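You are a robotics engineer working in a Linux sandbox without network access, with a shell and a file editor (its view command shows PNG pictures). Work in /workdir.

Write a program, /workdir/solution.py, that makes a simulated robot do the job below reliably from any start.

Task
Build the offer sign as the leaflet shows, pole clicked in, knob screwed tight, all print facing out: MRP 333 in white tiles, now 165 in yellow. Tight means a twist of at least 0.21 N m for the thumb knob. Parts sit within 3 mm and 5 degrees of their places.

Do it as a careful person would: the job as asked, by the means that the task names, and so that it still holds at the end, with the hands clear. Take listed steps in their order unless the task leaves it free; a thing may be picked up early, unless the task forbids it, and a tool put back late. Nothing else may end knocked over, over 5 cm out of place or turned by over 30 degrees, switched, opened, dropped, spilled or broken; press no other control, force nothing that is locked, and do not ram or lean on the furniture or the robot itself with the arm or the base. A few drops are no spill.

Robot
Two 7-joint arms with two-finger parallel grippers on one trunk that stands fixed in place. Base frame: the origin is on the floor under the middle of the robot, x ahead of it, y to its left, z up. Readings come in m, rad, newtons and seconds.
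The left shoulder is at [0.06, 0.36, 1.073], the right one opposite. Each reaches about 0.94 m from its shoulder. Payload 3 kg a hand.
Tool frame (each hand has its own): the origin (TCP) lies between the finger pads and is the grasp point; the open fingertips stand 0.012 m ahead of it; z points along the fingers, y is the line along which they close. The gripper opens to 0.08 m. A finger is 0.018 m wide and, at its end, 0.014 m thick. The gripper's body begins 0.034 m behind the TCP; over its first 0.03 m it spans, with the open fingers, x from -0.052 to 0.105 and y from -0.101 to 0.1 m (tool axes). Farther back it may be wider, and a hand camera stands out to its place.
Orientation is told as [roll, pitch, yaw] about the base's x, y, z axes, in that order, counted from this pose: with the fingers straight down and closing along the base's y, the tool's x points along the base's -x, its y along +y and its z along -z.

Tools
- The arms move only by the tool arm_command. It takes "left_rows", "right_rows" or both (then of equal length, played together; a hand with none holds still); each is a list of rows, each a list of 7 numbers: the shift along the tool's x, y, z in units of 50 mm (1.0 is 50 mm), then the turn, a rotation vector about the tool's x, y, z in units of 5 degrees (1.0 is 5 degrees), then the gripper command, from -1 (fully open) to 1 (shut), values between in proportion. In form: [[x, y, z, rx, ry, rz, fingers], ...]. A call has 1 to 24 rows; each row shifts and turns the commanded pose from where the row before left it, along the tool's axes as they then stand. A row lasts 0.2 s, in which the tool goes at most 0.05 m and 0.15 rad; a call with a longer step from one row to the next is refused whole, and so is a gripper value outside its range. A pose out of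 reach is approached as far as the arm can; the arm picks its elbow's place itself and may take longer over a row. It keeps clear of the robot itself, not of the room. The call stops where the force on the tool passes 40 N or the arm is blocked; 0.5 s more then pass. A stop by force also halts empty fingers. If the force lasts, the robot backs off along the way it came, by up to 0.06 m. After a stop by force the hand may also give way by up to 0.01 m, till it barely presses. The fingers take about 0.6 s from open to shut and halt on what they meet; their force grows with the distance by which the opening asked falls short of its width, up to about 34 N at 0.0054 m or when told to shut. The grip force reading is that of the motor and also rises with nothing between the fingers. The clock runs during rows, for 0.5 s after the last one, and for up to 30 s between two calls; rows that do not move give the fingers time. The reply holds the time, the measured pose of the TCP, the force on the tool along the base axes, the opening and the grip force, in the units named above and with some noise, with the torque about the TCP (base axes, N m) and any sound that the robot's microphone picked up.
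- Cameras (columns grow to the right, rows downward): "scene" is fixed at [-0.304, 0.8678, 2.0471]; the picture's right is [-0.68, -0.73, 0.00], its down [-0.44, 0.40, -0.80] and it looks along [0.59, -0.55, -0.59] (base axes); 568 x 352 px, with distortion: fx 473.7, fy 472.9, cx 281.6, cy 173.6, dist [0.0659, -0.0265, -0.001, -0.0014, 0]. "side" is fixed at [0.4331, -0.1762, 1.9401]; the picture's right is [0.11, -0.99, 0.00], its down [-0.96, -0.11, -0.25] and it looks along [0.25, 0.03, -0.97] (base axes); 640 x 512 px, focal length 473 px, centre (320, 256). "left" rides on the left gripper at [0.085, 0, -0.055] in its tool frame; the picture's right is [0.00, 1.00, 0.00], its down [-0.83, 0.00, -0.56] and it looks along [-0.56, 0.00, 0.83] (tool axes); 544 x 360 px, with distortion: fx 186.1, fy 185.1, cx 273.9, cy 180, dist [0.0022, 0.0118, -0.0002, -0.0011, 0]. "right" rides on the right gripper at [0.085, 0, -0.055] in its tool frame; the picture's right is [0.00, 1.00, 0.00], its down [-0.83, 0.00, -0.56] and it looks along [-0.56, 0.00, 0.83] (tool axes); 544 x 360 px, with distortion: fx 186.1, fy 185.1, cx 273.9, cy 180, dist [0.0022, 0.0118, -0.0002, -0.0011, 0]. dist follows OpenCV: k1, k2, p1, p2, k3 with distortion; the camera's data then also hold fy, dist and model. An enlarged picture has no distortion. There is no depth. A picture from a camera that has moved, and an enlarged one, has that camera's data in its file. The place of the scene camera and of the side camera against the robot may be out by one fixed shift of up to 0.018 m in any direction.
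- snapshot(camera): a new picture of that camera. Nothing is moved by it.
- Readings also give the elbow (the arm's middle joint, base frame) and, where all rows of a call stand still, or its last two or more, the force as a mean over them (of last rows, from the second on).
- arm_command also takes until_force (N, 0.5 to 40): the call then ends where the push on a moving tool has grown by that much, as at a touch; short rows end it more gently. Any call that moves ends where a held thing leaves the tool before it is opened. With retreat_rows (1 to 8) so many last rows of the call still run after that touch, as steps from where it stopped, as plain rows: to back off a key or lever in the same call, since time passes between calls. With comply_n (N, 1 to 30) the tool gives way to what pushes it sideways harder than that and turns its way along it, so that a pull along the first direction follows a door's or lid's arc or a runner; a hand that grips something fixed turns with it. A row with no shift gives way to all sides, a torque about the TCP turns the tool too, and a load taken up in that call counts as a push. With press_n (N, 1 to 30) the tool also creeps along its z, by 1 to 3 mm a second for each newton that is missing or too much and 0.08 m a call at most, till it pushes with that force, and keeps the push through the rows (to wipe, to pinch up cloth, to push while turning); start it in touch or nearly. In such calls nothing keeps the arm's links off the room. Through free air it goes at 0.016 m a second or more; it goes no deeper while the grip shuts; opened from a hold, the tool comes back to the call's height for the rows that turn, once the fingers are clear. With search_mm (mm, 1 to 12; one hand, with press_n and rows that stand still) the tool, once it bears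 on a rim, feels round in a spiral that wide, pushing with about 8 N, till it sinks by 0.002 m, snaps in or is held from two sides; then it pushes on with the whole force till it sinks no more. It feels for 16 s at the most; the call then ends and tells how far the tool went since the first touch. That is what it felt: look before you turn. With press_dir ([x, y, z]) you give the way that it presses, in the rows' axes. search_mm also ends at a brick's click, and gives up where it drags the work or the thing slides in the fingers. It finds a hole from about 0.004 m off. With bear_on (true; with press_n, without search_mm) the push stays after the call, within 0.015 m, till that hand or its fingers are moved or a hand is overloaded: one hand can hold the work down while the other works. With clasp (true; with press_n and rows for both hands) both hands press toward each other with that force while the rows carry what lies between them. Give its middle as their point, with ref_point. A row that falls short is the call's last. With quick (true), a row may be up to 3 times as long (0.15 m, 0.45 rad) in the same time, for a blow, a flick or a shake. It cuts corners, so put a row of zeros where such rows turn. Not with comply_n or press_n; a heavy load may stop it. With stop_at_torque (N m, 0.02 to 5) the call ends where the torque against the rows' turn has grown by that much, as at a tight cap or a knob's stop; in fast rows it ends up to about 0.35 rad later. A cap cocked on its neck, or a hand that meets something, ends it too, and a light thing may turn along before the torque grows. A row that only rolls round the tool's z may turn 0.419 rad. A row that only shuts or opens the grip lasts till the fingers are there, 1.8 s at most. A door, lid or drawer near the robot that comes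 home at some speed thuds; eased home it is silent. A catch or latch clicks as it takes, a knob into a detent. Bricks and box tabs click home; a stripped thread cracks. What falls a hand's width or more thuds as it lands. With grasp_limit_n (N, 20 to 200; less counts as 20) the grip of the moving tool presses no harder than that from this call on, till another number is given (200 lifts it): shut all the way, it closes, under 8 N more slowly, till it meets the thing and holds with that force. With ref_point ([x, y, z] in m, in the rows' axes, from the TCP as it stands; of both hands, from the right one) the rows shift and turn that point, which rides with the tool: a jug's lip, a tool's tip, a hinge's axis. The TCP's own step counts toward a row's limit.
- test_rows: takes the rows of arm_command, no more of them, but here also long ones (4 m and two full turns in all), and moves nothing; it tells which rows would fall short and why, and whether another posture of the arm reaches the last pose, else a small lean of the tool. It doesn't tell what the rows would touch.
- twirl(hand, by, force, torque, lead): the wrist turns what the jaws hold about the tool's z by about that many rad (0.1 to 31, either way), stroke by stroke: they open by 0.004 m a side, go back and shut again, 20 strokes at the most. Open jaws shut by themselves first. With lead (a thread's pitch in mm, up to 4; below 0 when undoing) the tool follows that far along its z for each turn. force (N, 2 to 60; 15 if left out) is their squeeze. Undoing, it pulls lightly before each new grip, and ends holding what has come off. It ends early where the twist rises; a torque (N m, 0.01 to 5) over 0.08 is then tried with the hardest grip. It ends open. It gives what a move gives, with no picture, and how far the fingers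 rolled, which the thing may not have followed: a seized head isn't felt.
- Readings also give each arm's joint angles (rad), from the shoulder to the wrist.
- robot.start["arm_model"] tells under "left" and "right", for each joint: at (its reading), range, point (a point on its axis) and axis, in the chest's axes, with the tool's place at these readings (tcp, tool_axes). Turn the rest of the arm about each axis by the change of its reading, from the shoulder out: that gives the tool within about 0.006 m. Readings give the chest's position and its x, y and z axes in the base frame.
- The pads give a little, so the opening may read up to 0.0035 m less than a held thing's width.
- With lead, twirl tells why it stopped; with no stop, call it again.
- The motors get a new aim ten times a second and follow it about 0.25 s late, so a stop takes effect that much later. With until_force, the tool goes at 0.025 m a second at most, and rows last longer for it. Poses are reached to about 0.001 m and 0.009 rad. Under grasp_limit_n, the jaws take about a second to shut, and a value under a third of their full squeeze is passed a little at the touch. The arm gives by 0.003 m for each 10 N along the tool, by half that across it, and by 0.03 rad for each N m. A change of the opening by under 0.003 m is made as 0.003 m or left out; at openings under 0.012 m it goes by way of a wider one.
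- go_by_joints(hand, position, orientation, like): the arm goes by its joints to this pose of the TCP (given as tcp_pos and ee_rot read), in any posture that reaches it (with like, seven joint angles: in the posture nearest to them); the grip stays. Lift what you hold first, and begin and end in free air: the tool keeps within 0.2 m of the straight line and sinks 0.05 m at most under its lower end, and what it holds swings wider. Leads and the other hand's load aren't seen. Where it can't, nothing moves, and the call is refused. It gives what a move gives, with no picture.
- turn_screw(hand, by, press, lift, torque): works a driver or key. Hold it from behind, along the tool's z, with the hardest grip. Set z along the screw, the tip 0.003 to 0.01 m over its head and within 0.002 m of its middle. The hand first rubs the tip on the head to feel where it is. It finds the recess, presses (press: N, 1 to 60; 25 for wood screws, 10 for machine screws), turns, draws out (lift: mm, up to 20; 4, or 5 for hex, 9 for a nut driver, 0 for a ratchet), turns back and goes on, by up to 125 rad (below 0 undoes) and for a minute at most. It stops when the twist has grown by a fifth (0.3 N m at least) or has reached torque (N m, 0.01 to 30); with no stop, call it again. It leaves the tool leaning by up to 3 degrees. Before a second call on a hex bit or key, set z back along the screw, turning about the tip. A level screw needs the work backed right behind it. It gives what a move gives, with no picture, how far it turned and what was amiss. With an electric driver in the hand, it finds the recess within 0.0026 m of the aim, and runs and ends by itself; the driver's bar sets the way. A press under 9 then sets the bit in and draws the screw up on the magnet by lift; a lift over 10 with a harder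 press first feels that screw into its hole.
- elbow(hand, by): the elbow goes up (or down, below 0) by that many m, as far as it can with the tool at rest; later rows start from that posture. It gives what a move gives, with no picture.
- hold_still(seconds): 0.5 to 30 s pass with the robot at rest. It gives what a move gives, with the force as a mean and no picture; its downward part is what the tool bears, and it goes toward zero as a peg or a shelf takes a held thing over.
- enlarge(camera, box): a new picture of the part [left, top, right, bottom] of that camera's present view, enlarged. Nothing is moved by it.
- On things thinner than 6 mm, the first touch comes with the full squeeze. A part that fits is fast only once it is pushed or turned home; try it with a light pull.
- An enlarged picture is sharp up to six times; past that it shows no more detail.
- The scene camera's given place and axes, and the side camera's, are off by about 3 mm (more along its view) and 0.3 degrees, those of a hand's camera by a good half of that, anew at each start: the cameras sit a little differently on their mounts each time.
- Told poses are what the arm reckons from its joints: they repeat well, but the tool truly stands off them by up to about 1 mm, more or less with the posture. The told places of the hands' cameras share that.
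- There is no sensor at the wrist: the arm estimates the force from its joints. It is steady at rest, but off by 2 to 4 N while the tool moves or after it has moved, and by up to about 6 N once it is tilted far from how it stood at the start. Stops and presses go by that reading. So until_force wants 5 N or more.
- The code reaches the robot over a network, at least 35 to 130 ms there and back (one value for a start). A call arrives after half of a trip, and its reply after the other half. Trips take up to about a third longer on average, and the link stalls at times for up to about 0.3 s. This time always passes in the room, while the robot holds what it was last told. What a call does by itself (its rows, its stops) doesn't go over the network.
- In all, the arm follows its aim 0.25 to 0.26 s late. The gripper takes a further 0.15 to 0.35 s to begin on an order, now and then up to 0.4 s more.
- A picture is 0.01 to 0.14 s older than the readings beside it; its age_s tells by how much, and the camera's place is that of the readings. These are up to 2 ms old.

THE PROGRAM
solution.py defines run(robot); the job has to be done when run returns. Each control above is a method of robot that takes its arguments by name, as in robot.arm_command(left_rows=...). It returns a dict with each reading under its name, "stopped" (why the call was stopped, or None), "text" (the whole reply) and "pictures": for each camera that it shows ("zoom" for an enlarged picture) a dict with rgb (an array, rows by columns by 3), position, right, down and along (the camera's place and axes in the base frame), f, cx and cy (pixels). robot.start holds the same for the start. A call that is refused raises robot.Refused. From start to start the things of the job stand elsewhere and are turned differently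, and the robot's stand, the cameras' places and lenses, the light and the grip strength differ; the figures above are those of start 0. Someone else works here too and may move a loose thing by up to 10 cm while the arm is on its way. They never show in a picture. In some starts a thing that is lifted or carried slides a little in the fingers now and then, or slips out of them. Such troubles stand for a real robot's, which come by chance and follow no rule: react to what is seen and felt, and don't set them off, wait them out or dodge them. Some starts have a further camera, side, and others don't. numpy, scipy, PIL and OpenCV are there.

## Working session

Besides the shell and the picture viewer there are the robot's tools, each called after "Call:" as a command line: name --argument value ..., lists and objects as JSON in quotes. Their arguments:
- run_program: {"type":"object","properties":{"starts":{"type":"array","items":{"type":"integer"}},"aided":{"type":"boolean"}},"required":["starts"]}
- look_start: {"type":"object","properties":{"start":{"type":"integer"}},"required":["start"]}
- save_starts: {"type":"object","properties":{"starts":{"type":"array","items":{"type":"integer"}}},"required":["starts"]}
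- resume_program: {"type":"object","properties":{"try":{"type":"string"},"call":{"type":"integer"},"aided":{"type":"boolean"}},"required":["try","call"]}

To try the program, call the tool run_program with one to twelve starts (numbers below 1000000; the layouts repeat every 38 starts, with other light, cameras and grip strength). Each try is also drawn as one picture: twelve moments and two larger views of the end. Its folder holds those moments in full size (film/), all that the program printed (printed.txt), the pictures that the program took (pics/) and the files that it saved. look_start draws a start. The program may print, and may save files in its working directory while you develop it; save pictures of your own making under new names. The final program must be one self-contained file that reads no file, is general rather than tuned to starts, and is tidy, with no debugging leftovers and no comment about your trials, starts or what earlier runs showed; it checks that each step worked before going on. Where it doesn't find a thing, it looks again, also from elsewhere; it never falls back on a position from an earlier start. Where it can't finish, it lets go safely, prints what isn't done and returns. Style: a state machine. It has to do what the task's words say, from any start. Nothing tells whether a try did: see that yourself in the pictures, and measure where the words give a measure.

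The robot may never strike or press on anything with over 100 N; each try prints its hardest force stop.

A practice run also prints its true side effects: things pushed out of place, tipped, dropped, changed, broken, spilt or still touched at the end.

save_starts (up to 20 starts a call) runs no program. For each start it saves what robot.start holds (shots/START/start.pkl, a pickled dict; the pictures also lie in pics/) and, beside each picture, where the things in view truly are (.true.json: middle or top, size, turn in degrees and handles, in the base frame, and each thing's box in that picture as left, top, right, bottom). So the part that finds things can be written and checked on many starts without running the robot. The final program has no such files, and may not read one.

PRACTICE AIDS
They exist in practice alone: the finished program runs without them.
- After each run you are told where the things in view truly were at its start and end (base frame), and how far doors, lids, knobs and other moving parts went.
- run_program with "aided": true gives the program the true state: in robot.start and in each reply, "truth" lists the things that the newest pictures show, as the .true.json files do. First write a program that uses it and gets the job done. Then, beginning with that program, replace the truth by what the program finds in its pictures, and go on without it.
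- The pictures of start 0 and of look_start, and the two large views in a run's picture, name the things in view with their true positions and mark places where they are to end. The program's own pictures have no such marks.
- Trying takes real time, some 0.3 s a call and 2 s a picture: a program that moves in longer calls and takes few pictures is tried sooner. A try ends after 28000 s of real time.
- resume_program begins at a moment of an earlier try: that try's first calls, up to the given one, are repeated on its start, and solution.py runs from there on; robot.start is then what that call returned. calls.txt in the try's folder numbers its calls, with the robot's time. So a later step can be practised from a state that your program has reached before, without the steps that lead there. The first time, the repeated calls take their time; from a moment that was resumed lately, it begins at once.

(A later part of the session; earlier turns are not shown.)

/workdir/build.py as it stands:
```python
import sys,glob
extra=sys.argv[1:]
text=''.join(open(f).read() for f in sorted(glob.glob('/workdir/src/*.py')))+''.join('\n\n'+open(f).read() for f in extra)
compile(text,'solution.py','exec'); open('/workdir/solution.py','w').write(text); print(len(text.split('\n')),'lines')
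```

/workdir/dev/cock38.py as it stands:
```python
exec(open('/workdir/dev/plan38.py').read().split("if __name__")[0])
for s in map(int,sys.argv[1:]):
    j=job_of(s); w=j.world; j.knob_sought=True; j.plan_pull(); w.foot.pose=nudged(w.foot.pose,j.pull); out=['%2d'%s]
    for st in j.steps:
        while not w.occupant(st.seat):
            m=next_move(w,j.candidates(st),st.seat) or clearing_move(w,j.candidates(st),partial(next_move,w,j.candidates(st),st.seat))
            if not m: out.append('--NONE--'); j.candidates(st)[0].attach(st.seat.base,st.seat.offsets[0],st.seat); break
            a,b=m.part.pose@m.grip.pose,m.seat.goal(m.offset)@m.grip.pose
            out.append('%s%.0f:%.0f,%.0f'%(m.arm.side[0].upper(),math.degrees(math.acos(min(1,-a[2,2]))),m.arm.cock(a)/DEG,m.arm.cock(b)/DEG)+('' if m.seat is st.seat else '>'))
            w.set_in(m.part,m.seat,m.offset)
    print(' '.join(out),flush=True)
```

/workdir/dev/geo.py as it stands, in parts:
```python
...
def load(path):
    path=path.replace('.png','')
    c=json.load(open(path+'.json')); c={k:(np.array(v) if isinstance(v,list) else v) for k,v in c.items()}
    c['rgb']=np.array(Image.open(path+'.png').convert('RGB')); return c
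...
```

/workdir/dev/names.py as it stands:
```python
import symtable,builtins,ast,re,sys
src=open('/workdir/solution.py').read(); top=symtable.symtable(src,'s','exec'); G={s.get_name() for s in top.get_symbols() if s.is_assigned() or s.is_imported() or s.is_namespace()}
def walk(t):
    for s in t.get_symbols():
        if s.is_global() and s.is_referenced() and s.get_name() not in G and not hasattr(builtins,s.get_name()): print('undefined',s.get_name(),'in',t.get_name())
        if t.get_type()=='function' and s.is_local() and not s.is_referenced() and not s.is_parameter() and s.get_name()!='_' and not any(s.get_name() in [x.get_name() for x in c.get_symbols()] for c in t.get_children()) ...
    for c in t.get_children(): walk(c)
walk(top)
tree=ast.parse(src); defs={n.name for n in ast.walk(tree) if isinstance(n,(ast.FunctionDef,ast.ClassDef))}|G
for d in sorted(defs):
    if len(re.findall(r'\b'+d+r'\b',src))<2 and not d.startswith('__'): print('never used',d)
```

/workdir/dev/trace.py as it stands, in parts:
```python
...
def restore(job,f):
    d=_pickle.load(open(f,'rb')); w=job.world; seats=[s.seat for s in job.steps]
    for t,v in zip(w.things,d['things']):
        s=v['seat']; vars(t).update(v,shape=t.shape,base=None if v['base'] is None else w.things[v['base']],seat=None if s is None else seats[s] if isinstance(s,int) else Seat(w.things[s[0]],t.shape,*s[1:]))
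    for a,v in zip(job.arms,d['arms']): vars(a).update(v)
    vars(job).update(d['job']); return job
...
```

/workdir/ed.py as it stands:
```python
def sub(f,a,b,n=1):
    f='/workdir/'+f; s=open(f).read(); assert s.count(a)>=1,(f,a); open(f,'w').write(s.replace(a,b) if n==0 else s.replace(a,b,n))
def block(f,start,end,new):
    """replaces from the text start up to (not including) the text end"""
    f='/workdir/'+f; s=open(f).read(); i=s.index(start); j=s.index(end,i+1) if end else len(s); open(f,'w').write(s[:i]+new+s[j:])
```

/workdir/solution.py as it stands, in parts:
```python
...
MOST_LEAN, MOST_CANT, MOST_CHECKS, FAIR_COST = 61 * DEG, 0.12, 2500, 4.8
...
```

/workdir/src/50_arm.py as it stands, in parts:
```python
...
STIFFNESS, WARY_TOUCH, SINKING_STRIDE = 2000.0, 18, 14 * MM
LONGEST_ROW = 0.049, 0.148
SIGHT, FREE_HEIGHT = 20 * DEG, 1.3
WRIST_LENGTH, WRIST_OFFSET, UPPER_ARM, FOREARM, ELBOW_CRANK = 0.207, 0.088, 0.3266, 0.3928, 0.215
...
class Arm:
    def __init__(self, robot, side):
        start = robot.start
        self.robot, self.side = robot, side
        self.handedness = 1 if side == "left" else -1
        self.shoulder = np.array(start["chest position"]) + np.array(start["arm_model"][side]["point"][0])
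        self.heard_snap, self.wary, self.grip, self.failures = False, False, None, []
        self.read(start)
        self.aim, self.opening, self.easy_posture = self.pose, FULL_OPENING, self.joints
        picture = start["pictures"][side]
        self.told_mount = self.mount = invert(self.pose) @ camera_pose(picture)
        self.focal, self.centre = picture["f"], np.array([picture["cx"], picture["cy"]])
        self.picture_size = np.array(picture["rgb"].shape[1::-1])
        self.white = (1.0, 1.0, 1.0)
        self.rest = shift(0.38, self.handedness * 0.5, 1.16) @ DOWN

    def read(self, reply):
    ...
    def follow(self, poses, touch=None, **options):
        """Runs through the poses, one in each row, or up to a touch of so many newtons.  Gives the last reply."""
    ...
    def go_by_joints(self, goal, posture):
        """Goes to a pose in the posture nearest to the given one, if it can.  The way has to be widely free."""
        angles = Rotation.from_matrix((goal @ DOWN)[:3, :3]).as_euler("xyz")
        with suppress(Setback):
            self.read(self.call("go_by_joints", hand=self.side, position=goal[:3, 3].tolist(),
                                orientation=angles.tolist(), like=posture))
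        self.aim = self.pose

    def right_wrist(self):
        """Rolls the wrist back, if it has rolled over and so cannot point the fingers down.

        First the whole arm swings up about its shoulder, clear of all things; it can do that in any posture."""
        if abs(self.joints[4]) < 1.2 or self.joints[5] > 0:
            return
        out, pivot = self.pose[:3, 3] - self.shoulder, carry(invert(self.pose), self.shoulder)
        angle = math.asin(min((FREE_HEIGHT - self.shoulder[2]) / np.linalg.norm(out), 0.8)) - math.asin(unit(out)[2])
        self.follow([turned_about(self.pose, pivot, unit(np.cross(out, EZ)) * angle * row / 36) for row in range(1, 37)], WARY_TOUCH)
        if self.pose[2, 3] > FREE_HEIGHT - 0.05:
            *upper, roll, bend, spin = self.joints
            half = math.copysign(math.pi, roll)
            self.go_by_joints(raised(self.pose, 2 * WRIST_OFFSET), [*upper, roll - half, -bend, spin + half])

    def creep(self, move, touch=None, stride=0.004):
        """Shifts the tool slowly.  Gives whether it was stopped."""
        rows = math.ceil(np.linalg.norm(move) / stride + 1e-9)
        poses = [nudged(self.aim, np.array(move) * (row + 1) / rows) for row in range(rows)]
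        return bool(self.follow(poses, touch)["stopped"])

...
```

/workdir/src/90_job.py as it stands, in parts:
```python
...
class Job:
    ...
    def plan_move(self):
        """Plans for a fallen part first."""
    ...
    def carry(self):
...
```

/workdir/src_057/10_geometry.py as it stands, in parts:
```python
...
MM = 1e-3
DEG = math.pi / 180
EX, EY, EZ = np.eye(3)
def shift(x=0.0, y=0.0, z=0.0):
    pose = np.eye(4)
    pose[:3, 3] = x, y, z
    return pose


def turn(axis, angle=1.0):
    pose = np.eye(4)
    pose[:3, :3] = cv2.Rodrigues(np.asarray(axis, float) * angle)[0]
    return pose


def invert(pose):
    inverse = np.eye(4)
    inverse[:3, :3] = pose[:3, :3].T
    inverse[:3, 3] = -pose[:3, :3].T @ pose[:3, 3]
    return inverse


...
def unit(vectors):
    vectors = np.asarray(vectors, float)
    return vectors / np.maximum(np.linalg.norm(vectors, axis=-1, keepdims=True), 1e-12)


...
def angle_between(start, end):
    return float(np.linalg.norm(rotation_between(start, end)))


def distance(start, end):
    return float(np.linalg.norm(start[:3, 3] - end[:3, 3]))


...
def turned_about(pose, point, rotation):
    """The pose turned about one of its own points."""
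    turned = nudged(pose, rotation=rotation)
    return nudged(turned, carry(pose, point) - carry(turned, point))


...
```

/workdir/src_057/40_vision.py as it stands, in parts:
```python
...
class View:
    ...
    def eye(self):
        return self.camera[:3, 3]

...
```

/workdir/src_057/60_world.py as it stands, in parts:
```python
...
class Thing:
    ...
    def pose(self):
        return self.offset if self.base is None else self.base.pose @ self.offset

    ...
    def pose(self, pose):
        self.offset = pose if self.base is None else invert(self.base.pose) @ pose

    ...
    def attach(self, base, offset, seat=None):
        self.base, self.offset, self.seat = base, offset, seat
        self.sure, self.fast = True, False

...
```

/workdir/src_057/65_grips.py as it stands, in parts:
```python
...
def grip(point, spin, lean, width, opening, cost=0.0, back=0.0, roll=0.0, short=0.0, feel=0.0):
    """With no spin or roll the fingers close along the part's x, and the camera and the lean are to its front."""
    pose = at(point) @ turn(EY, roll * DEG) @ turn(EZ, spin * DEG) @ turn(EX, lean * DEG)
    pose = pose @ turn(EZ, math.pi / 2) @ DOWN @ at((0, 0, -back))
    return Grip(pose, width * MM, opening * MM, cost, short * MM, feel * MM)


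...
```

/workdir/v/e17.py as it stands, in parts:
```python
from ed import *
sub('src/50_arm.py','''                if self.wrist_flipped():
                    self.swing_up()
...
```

```bash
cd /workdir && cat > dev/_flip.py <<'E'
def fk(model,q,chest):
    P=np.array(model['point'])+chest; A=np.array(model['axis']); T=np.eye(4)
    for p,a,at_,qi in zip(P,A,model['at'],q): T=T@shift(*p)@turn(a,qi-at_)@shift(*-p)
    tool=shift(*(np.array(model['tcp'])+chest)); tool[:3,:3]=np.array(model['tool_axes']).T
    return T@tool
def run(robot):
    now=robot.start; robot.start=S=_pickle.load(open('/workdir/shots/21/start.pkl','rb'))
    arm=Arm(robot,'left'); arm.read(now); arm.aim=arm.pose; arm.opening=0.0
    F=lambda q:fk(S['arm_model']['left'],q,np.array(S['chest position']))
    def show(t): print(t,np.round(arm.joints,2).tolist(),arm.pose[:3,3]/MM,arm.gap,'fk off %.1f mm %.1f deg'%(distance(F(arm.joints),arm.pose)/MM,angle_between(F(arm.joints),arm.pose)/DEG))
    show('start'); arm.right_wrist(); show('up')
    q=np.array(arm.joints); m=q*(1,1,1,1,1,-1,1)+math.pi*np.array([0,0,0,0,-1,0,1])
    print('mirror at',F(m)[:3,3]/MM,angle_between(F(m),arm.pose)/DEG)
    arm.go_by_joints(F(m),m.tolist()); show('exact mirror')
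    if arm.joints[4]>2:
        for s in np.linspace(0,1,7)[1:]:
            t=q+(m-q)*s; arm.go_by_joints(F(t),t.tolist()); show('step %.2f %s'%(s,np.round(t,2).tolist()))
E
python3 build.py dev/trace.py dev/_flip.py
```

```text
3141 lines
```

Call:
resume_program --try "057_start287" --call 370

```text
start 287: the program ran to its end; ended at 741 s after 10 calls; force stops 0; side effects: sg white0 is still touched; picture: runs/061_start287/film.png
truly, at the start (base frame, m): sign foot middle [0.67, -0.077, 0.9], turned -89.0 degrees; sign frame middle [0.664, -0.303, 0.944], turned -90.0 degrees; name plate middle [0.545, -0.255, 0.906], turned -90.0 degrees; offer disc middle [0.565, -0.365, 0.929], turned -90.0 degrees; white number three tile middle [0.552, 0.349, 0.905], turned -90.0 degrees; white number three tile middle [0.552, 0.235, 0.905], turned -90.0 degrees; white number three tile middle [0.552, 0.121, 0.905], turned -90.0 degrees; yellow number one tile middle [0.608, 0.235, 0.914], turned -90.0 degrees; yellow number six tile middle [0.608, 0.121, 0.914], turned -90.0 degrees; yellow number five tile middle [0.608, 0.349, 0.914], turned -90.0 degrees; sign pole middle [0.7, -0.443, 0.974], turned -90.0 degrees; thumb knob middle [0.806, -0.387, 0.888], turned -6.0 degrees; yellow number eight tile middle [0.608, 0.178, 0.914], turned -90.0 degrees; price card middle [0.866, 0.339, 1.214], turned -90.0 degrees; white number two tile middle [0.552, 0.178, 0.905], turned -90.0 degrees; yellow number seven tile middle [0.608, 0.292, 0.914], turned -90.0 degrees
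truly, at the end (base frame, m): sign foot middle [0.67, -0.077, 0.9], turned -89.0 degrees; sign frame middle [0.681, -0.077, 1.003], turned -89.0 degrees; name plate middle [0.545, -0.255, 0.906], turned -90.0 degrees; offer disc middle [0.565, -0.365, 0.929], turned -90.0 degrees; white number three tile middle [0.635, -0.053, 1.39], turned -95.0 degrees; white number three tile middle [0.552, 0.235, 0.905], turned -90.0 degrees; white number three tile middle [0.552, 0.121, 0.905], turned -90.0 degrees; yellow number one tile middle [0.643, -0.058, 0.977], turned -89.0 degrees; yellow number six tile middle [0.644, -0.106, 0.977], turned -89.0 degrees; yellow number five tile middle [0.645, -0.154, 0.977], turned -89.0 degrees; thumb knob middle [0.712, -0.076, 1.073], turned 2.0 degrees; sign parts holder middle [0.62, -0.325, 0.895], turned -90.0 degrees
start [1.19, 0.49, -0.65, 1.58, 2.84, -0.58, -2.34] [ 615.    55.7 1058.8] 0.0286 fk off 0.4 mm 0.1 deg
up [2.09, 0.27, -1.58, 1.6, 2.76, -0.57, -2.27] [ 578.4   77.3 1298.2] 0.0286 fk off 0.8 mm 0.1 deg
mirror at [ 619.3  -49.6 1414. ] 0.07434025027450182
exact mirror [2.09, 0.27, -1.58, 1.6, 2.76, -0.57, -2.27] [ 578.4   77.3 1298.2] 0.0286 fk off 0.8 mm 0.1 deg
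step 0.17 [2.09, 0.27, -1.58, 1.6, 2.24, -0.38, -1.75] [2.12, 0.26, -1.58, 1.62, 2.13, -0.39, -1.66] [ 624.3   89.  1385.1] 0.0286 fk off 1.0 mm 0.2 deg
step 0.33 [2.09, 0.27, -1.58, 1.6, 1.71, -0.19, -1.23] [2.11, 0.29, -1.6, 1.61, 1.68, -0.18, -1.18] [ 637.7   55.1 1461.2] 0.0286 fk off 0.8 mm 0.1 deg
step 0.50 [2.09, 0.27, -1.58, 1.6, 1.19, 0.0, -0.7] [2.09, 0.27, -1.58, 1.59, 1.2, 0.0, -0.71] [ 630.6   -2.2 1497.9] 0.0286 fk off 1.1 mm 0.1 deg
step 0.67 [2.09, 0.27, -1.58, 1.6, 0.66, 0.19, -0.18] [2.1, 0.27, -1.58, 1.6, 0.64, 0.19, -0.16] [ 616.   -54.7 1486.8] 0.0286 fk off 0.6 mm 0.1 deg
step 0.83 [2.09, 0.27, -1.58, 1.6, 0.14, 0.38, 0.34] [2.1, 0.27, -1.58, 1.6, 0.14, 0.38, 0.34] [ 610.6  -72.  1448.4] 0.0286 fk off 0.4 mm 0.1 deg
step 1.00 [2.09, 0.27, -1.58, 1.6, -0.38, 0.57, 0.87] [2.1, 0.28, -1.58, 1.6, -0.37, 0.56, 0.86] [ 619.1  -49.9 1413.7] 0.0286 fk off 0.3 mm 0.2 deg
```

```bash
cd /workdir && cat runs/061_start287/log.txt | cut -c1-300
```

```text
      WRIST left #2 [2.09, 0.27, -1.58, 1.6, 2.76, -0.57, -2.27] at [ 578.4   77.3 1298.2] cock -15
      REFUSED go_by_joints was refused: it found no way there; nothing moved
      unwind left [2.09, 0.27, -1.58, 1.6, 2.76, -0.57, -2.27] [ 578.4   77.3 1298.2] -> [2.09, 0.27, -1.58, 1.6, 2.76, -0.57, -2.27] [ 578.4   77.3 1298.2]
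      REFUSED go_by_joints was refused: it found no way there; nothing moved
      unwind left [2.09, 0.27, -1.58, 1.6, 2.76, -0.57, -2.27] [ 578.4   77.3 1298.2] -> [2.09, 0.27, -1.58, 1.6, 2.76, -0.57, -2.27] [ 578.4   77.3 1298.2]
      unwind left [2.09, 0.27, -1.58, 1.6, 2.76, -0.57, -2.27] [ 578.4   77.3 1298.2] -> [2.12, 0.26, -1.58, 1.62, 2.13, -0.39, -1.66] [ 624.3   89.  1385.1]
      unwind left [2.12, 0.26, -1.58, 1.62, 2.13, -0.39, -1.66] [ 624.3   89.  1385.1] -> [2.11, 0.29, -1.6, 1.61, 1.68, -0.18, -1.18] [ 637.7   55.1 1461.2]
      unwind left [2.11, 0.29, -1.6, 1.61, 1.68, -0.18, -1.18] [ 637.7   55.1 1461.2] -> [2.09, 0.27, -1.58, 1.59, 1.2, 0.0, -0.71] [ 630.6   -2.2 1497.9]
      unwind left [2.09, 0.27, -1.58, 1.59, 1.2, 0.0, -0.71] [ 630.6   -2.2 1497.9] -> [2.1, 0.27, -1.58, 1.6, 0.64, 0.19, -0.16] [ 616.   -54.7 1486.8]
      unwind left [2.1, 0.27, -1.58, 1.6, 0.64, 0.19, -0.16] [ 616.   -54.7 1486.8] -> [2.1, 0.27, -1.58, 1.6, 0.14, 0.38, 0.34] [ 610.6  -72.  1448.4]
      unwind left [2.1, 0.27, -1.58, 1.6, 0.14, 0.38, 0.34] [ 610.6  -72.  1448.4] -> [2.1, 0.28, -1.58, 1.6, -0.37, 0.56, 0.86] [ 619.1  -49.9 1413.7]
```

```bash
cd /workdir && cat > v/e18.py <<'E'
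from ed import *
sub('src/50_arm.py','''        self.shoulder = np.array(start["chest position"]) + np.array(start["arm_model"][side]["point"][0])
''','''        self.chest, self.model = shift(*start["chest position"]), start["arm_model"][side]
        self.shoulder = carry(self.chest, self.model["point"][0])
''')
block('src/50_arm.py','    def right_wrist(self):','    def creep(','''    def pose_at(self, joints):
        pose, model, tool = self.chest, self.model, shift(*self.model["tcp"])
        for point, axis, reading, angle in zip(model["point"], model["axis"], model["at"], joints):
            pose = pose @ shift(*point) @ turn(axis, angle - reading) @ invert(shift(*point))
        tool[:3, :3] = np.transpose(model["tool_axes"])
        return pose @ tool

    def right_wrist(self):
        """Rolls the wrist back, if it has rolled over and so cannot point the fingers down.

        First the whole arm swings up about its shoulder, clear of all things; it can do that in any posture."""
        if abs(self.joints[4]) < 1.5 or self.joints[5] > 0:
            return
        out, pivot = self.pose[:3, 3] - self.shoulder, carry(invert(self.pose), self.shoulder)
        angle = math.asin(min((FREE_HEIGHT - self.shoulder[2]) / np.linalg.norm(out), 0.8)) - math.asin(unit(out)[2])
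        self.follow([turned_about(self.pose, pivot, unit(np.cross(out, EZ)) * angle * row / 36) for row in range(1, 37)], WARY_TOUCH)
        if self.pose[2, 3] > FREE_HEIGHT - 0.03:
            *upper, roll, bend, spin = self.joints
            half, (least, most) = math.copysign(math.pi, roll), self.model["range"][6]
            mirrored = [*upper, roll - half, -bend, np.clip(spin + half, least + 0.2, most - 0.2)]
            for posture in np.linspace(self.joints, mirrored, 7)[1:]:
                self.go_by_joints(self.pose_at(posture), posture.tolist())

''')
sub('src/50_arm.py','FREE_HEIGHT = 20 * DEG, 1.3','FREE_HEIGHT = 20 * DEG, 1.33')
E
PYTHONPATH=. python3 v/e18.py && cat > dev/_flip.py <<'E'
def run(robot):
    now=robot.start; robot.start=_pickle.load(open('/workdir/shots/21/start.pkl','rb'))
    job=restore(Job(robot),'/workdir/runs/057_start287/state0351.pkl'); job.step=job.steps[6]; job.plan_move(); m=job.move; arm=m.arm
    print(arm.side,m.part.name,m.cost)
    for a in job.arms: a.read(now); a.aim=a.pose
    arm.opening=0.0; arm.grip=m.grip; job.taken_at,job.taken_from=m.part.pose@m.grip.pose,m.part.seat; m.part.attach(arm,invert(m.grip.pose))
    inner=job.choose
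    def choose(): return job.finish if sum(map(job.done,job.steps))>=7 else inner()
    job.choose=choose; job.calibrate=job.carry; job.run()
E
python3 build.py dev/trace.py dev/_flip.py
```

```text
3143 lines
```

Call:
resume_program --try "057_start287" --call 370

```text
start 287: the program ran to its end; ended at 785 s after 34 calls; force stops 0; side effects: none; picture: runs/062_start287/film.png
truly, at the start (base frame, m): sign foot middle [0.67, -0.077, 0.9], turned -89.0 degrees; sign frame middle [0.664, -0.303, 0.944], turned -90.0 degrees; name plate middle [0.545, -0.255, 0.906], turned -90.0 degrees; offer disc middle [0.565, -0.365, 0.929], turned -90.0 degrees; white number three tile middle [0.552, 0.349, 0.905], turned -90.0 degrees; white number three tile middle [0.552, 0.235, 0.905], turned -90.0 degrees; white number three tile middle [0.552, 0.121, 0.905], turned -90.0 degrees; yellow number one tile middle [0.608, 0.235, 0.914], turned -90.0 degrees; yellow number six tile middle [0.608, 0.121, 0.914], turned -90.0 degrees; yellow number five tile middle [0.608, 0.349, 0.914], turned -90.0 degrees; sign pole middle [0.7, -0.443, 0.974], turned -90.0 degrees; thumb knob middle [0.806, -0.387, 0.888], turned -6.0 degrees; yellow number eight tile middle [0.608, 0.178, 0.914], turned -90.0 degrees; price card middle [0.866, 0.339, 1.214], turned -90.0 degrees; white number two tile middle [0.552, 0.178, 0.905], turned -90.0 degrees; yellow number seven tile middle [0.608, 0.292, 0.914], turned -90.0 degrees
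truly, at the end (base frame, m): sign foot middle [0.67, -0.077, 0.9], turned -89.0 degrees; sign frame middle [0.681, -0.077, 1.003], turned -89.0 degrees; name plate middle [0.545, -0.255, 0.906], turned -90.0 degrees; offer disc middle [0.565, -0.365, 0.929], turned -90.0 degrees; white number three tile middle [0.668, -0.082, 1.028], turned -89.0 degrees; white number three tile middle [0.552, 0.235, 0.905], turned -90.0 degrees; white number three tile middle [0.552, 0.121, 0.905], turned -90.0 degrees; yellow number one tile middle [0.643, -0.058, 0.977], turned -89.0 degrees; yellow number six tile middle [0.644, -0.106, 0.977], turned -89.0 degrees; yellow number five tile middle [0.645, -0.154, 0.977], turned -89.0 degrees; thumb knob middle [0.712, -0.076, 1.073], turned 2.0 degrees; white number eight tile middle [0.552, 0.292, 0.905], turned -90.0 degrees; yellow number seven tile middle [0.608, 0.292, 0.914], turned -90.0 degrees; sign parts holder middle [0.62, -0.325, 0.895], turned -90.0 degrees; number tile holder middle [0.58, 0.235, 0.887], turned -90.0 degrees; white number two tile middle [0.552, 0.178, 0.905], turned -90.0 degrees
left white tile 1.202189709269499
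Setback: the left arm fell short.
Not done: white 3 in the MRP row; white 3 in the MRP row; name plate in the frame; disc in the frame.
```

```bash
cd /workdir && cat runs/062_start287/log.txt | cut -c1-250
```

```text
#0 0s/0s carry 
      way [[179, 34, 183], [279, 69, 215], [318, 83, 209]]
      WRIST left #1 [1.18, 0.5, -0.64, 1.56, 2.84, -0.57, -2.33] at [ 617.2   48.  1059.8] cock -15
      WRIST left #2 [1.19, 0.51, -0.64, 1.54, 2.83, -0.57, -2.31] at [ 618.6   42.  1060.8] cock -15
      WRIST left #3 [1.18, 0.52, -0.62, 1.52, 2.84, -0.57, -2.31] at [ 620.5   35.6 1062. ] cock -15
      WRIST left #5 [2.09, 0.3, -1.6, 1.52, 2.82, -0.57, -2.3] at [ 575.3   63.9 1329.3] cock -15
      unwind left [2.09, 0.3, -1.6, 1.52, 2.82, -0.57, -2.3] [ 575.3   63.9 1329.3] -> [2.1, 0.28, -1.58, 1.54, 2.18, -0.4, -1.68] [ 617.5   79.8 1417.4]
      unwind left [2.1, 0.28, -1.58, 1.54, 2.18, -0.4, -1.68] [ 617.5   79.8 1417.4] -> [2.09, 0.33, -1.62, 1.54, 1.75, -0.17, -1.2] [ 627.8   51.4 1496.8]
      unwind left [2.09, 0.33, -1.62, 1.54, 1.75, -0.17, -1.2] [ 627.8   51.4 1496.8] -> [2.1, 0.28, -1.58, 1.53, 1.21, -0.02, -0.72] [ 618.5   -3.8 1536.3]
      unwind left [2.1, 0.28, -1.58, 1.53, 1.21, -0.02, -0.72] [ 618.5   -3.8 1536.3] -> [2.1, 0.3, -1.6, 1.53, 0.71, 0.19, -0.2] [ 604.3  -55.6 1527.9]
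      unwind left [2.1, 0.3, -1.6, 1.53, 0.71, 0.19, -0.2] [ 604.3  -55.6 1527.9] -> [2.09, 0.3, -1.6, 1.52, 0.2, 0.38, 0.32] [ 600.9  -76.9 1489.5]
      unwind left [2.09, 0.3, -1.6, 1.52, 0.2, 0.38, 0.32] [ 600.9  -76.9 1489.5] -> [2.09, 0.31, -1.6, 1.52, -0.32, 0.57, 0.84] [ 610.7  -55.8 1454.4]
      go failed left [ 663.9  -83.2 1085.2] miss [-53.2  27.4 369.2] 26.1deg spare 138 twist 90 swing [  1. -42.   0.] q [2.09, 0.31, -1.6, 1.52, -0.32, 0.57, 0.84]
   SETBACK the left arm fell short 
#11 745s/25s recover 
      replan False frame cost 2.65
#13 747s/27s carry 
      way [[291, 30, 578], [308, 63, 232], [318, 83, 209]]
#16 756s/37s align 
      o001 fit frame 0.52 moved [-2.4  0.4  0.1] 0.4deg  
      o002 side 0.43 bias [ 1.3 -0.8 -1. ] span 330 slant 68 yaw 68
      o003 held white tile 2 0.78/0.78/0.80 moved [ 1.2  0.  -0.7] 0.3deg 
#21 762s/46s insert 
      height 8.6 [1.9 0.5 1. ]
#22 764s/48s release 
#24 767s/50s press_home 
#32 781s/58s verify 
      o004 fit frame 0.68 moved [0.5 0.1 0. ] 0.1deg  
      o005 fit white tile 0.93 moved [-0.1  0.2  0.3] 0.7deg  
      misfit 0.2 0.3 0.7
#33 781s/59s finish 
```

```bash
cd /workdir && (python3 dev/cock38.py $(seq 0 18) > v/cock_c.txt & python3 dev/cock38.py $(seq 19 37) > v/cock_d.txt; wait); diff <(cat v/cock_a.txt v/cock_b.txt) <(cat v/cock_c.txt v/cock_d.txt) && echo same plans; cp -r src src_063; python3 build.py; python3 dev/names.py; grep -n "trace\|_log\|pickle\|open(" solution.py; awk 'length>135' solution.py | wc -l
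```

```text
same plans
2967 lines
unused side in finger_marks
unused grain in gradients
unused grad_x in edge_map
unused grad_y in edge_map
unused points in exposure
unused rough in find
unused level in find
unused blurs in fit
unused feet in relief
unused ring in scatter
unused grip in follow
unused pivot in right_wrist
unused angle in right_wrist
unused side in calibrate
unused forearm in room
unused top in detours
unused back in detours
unused cants in __init__
unused base in store_stops
unused others in free_spots
unused gaps in free_spots
unused rests in table_stops
unused grips in next_move
unused kinds in next_move
unused points in fishing_move
unused band in survey
unused taken in candidates
1
```

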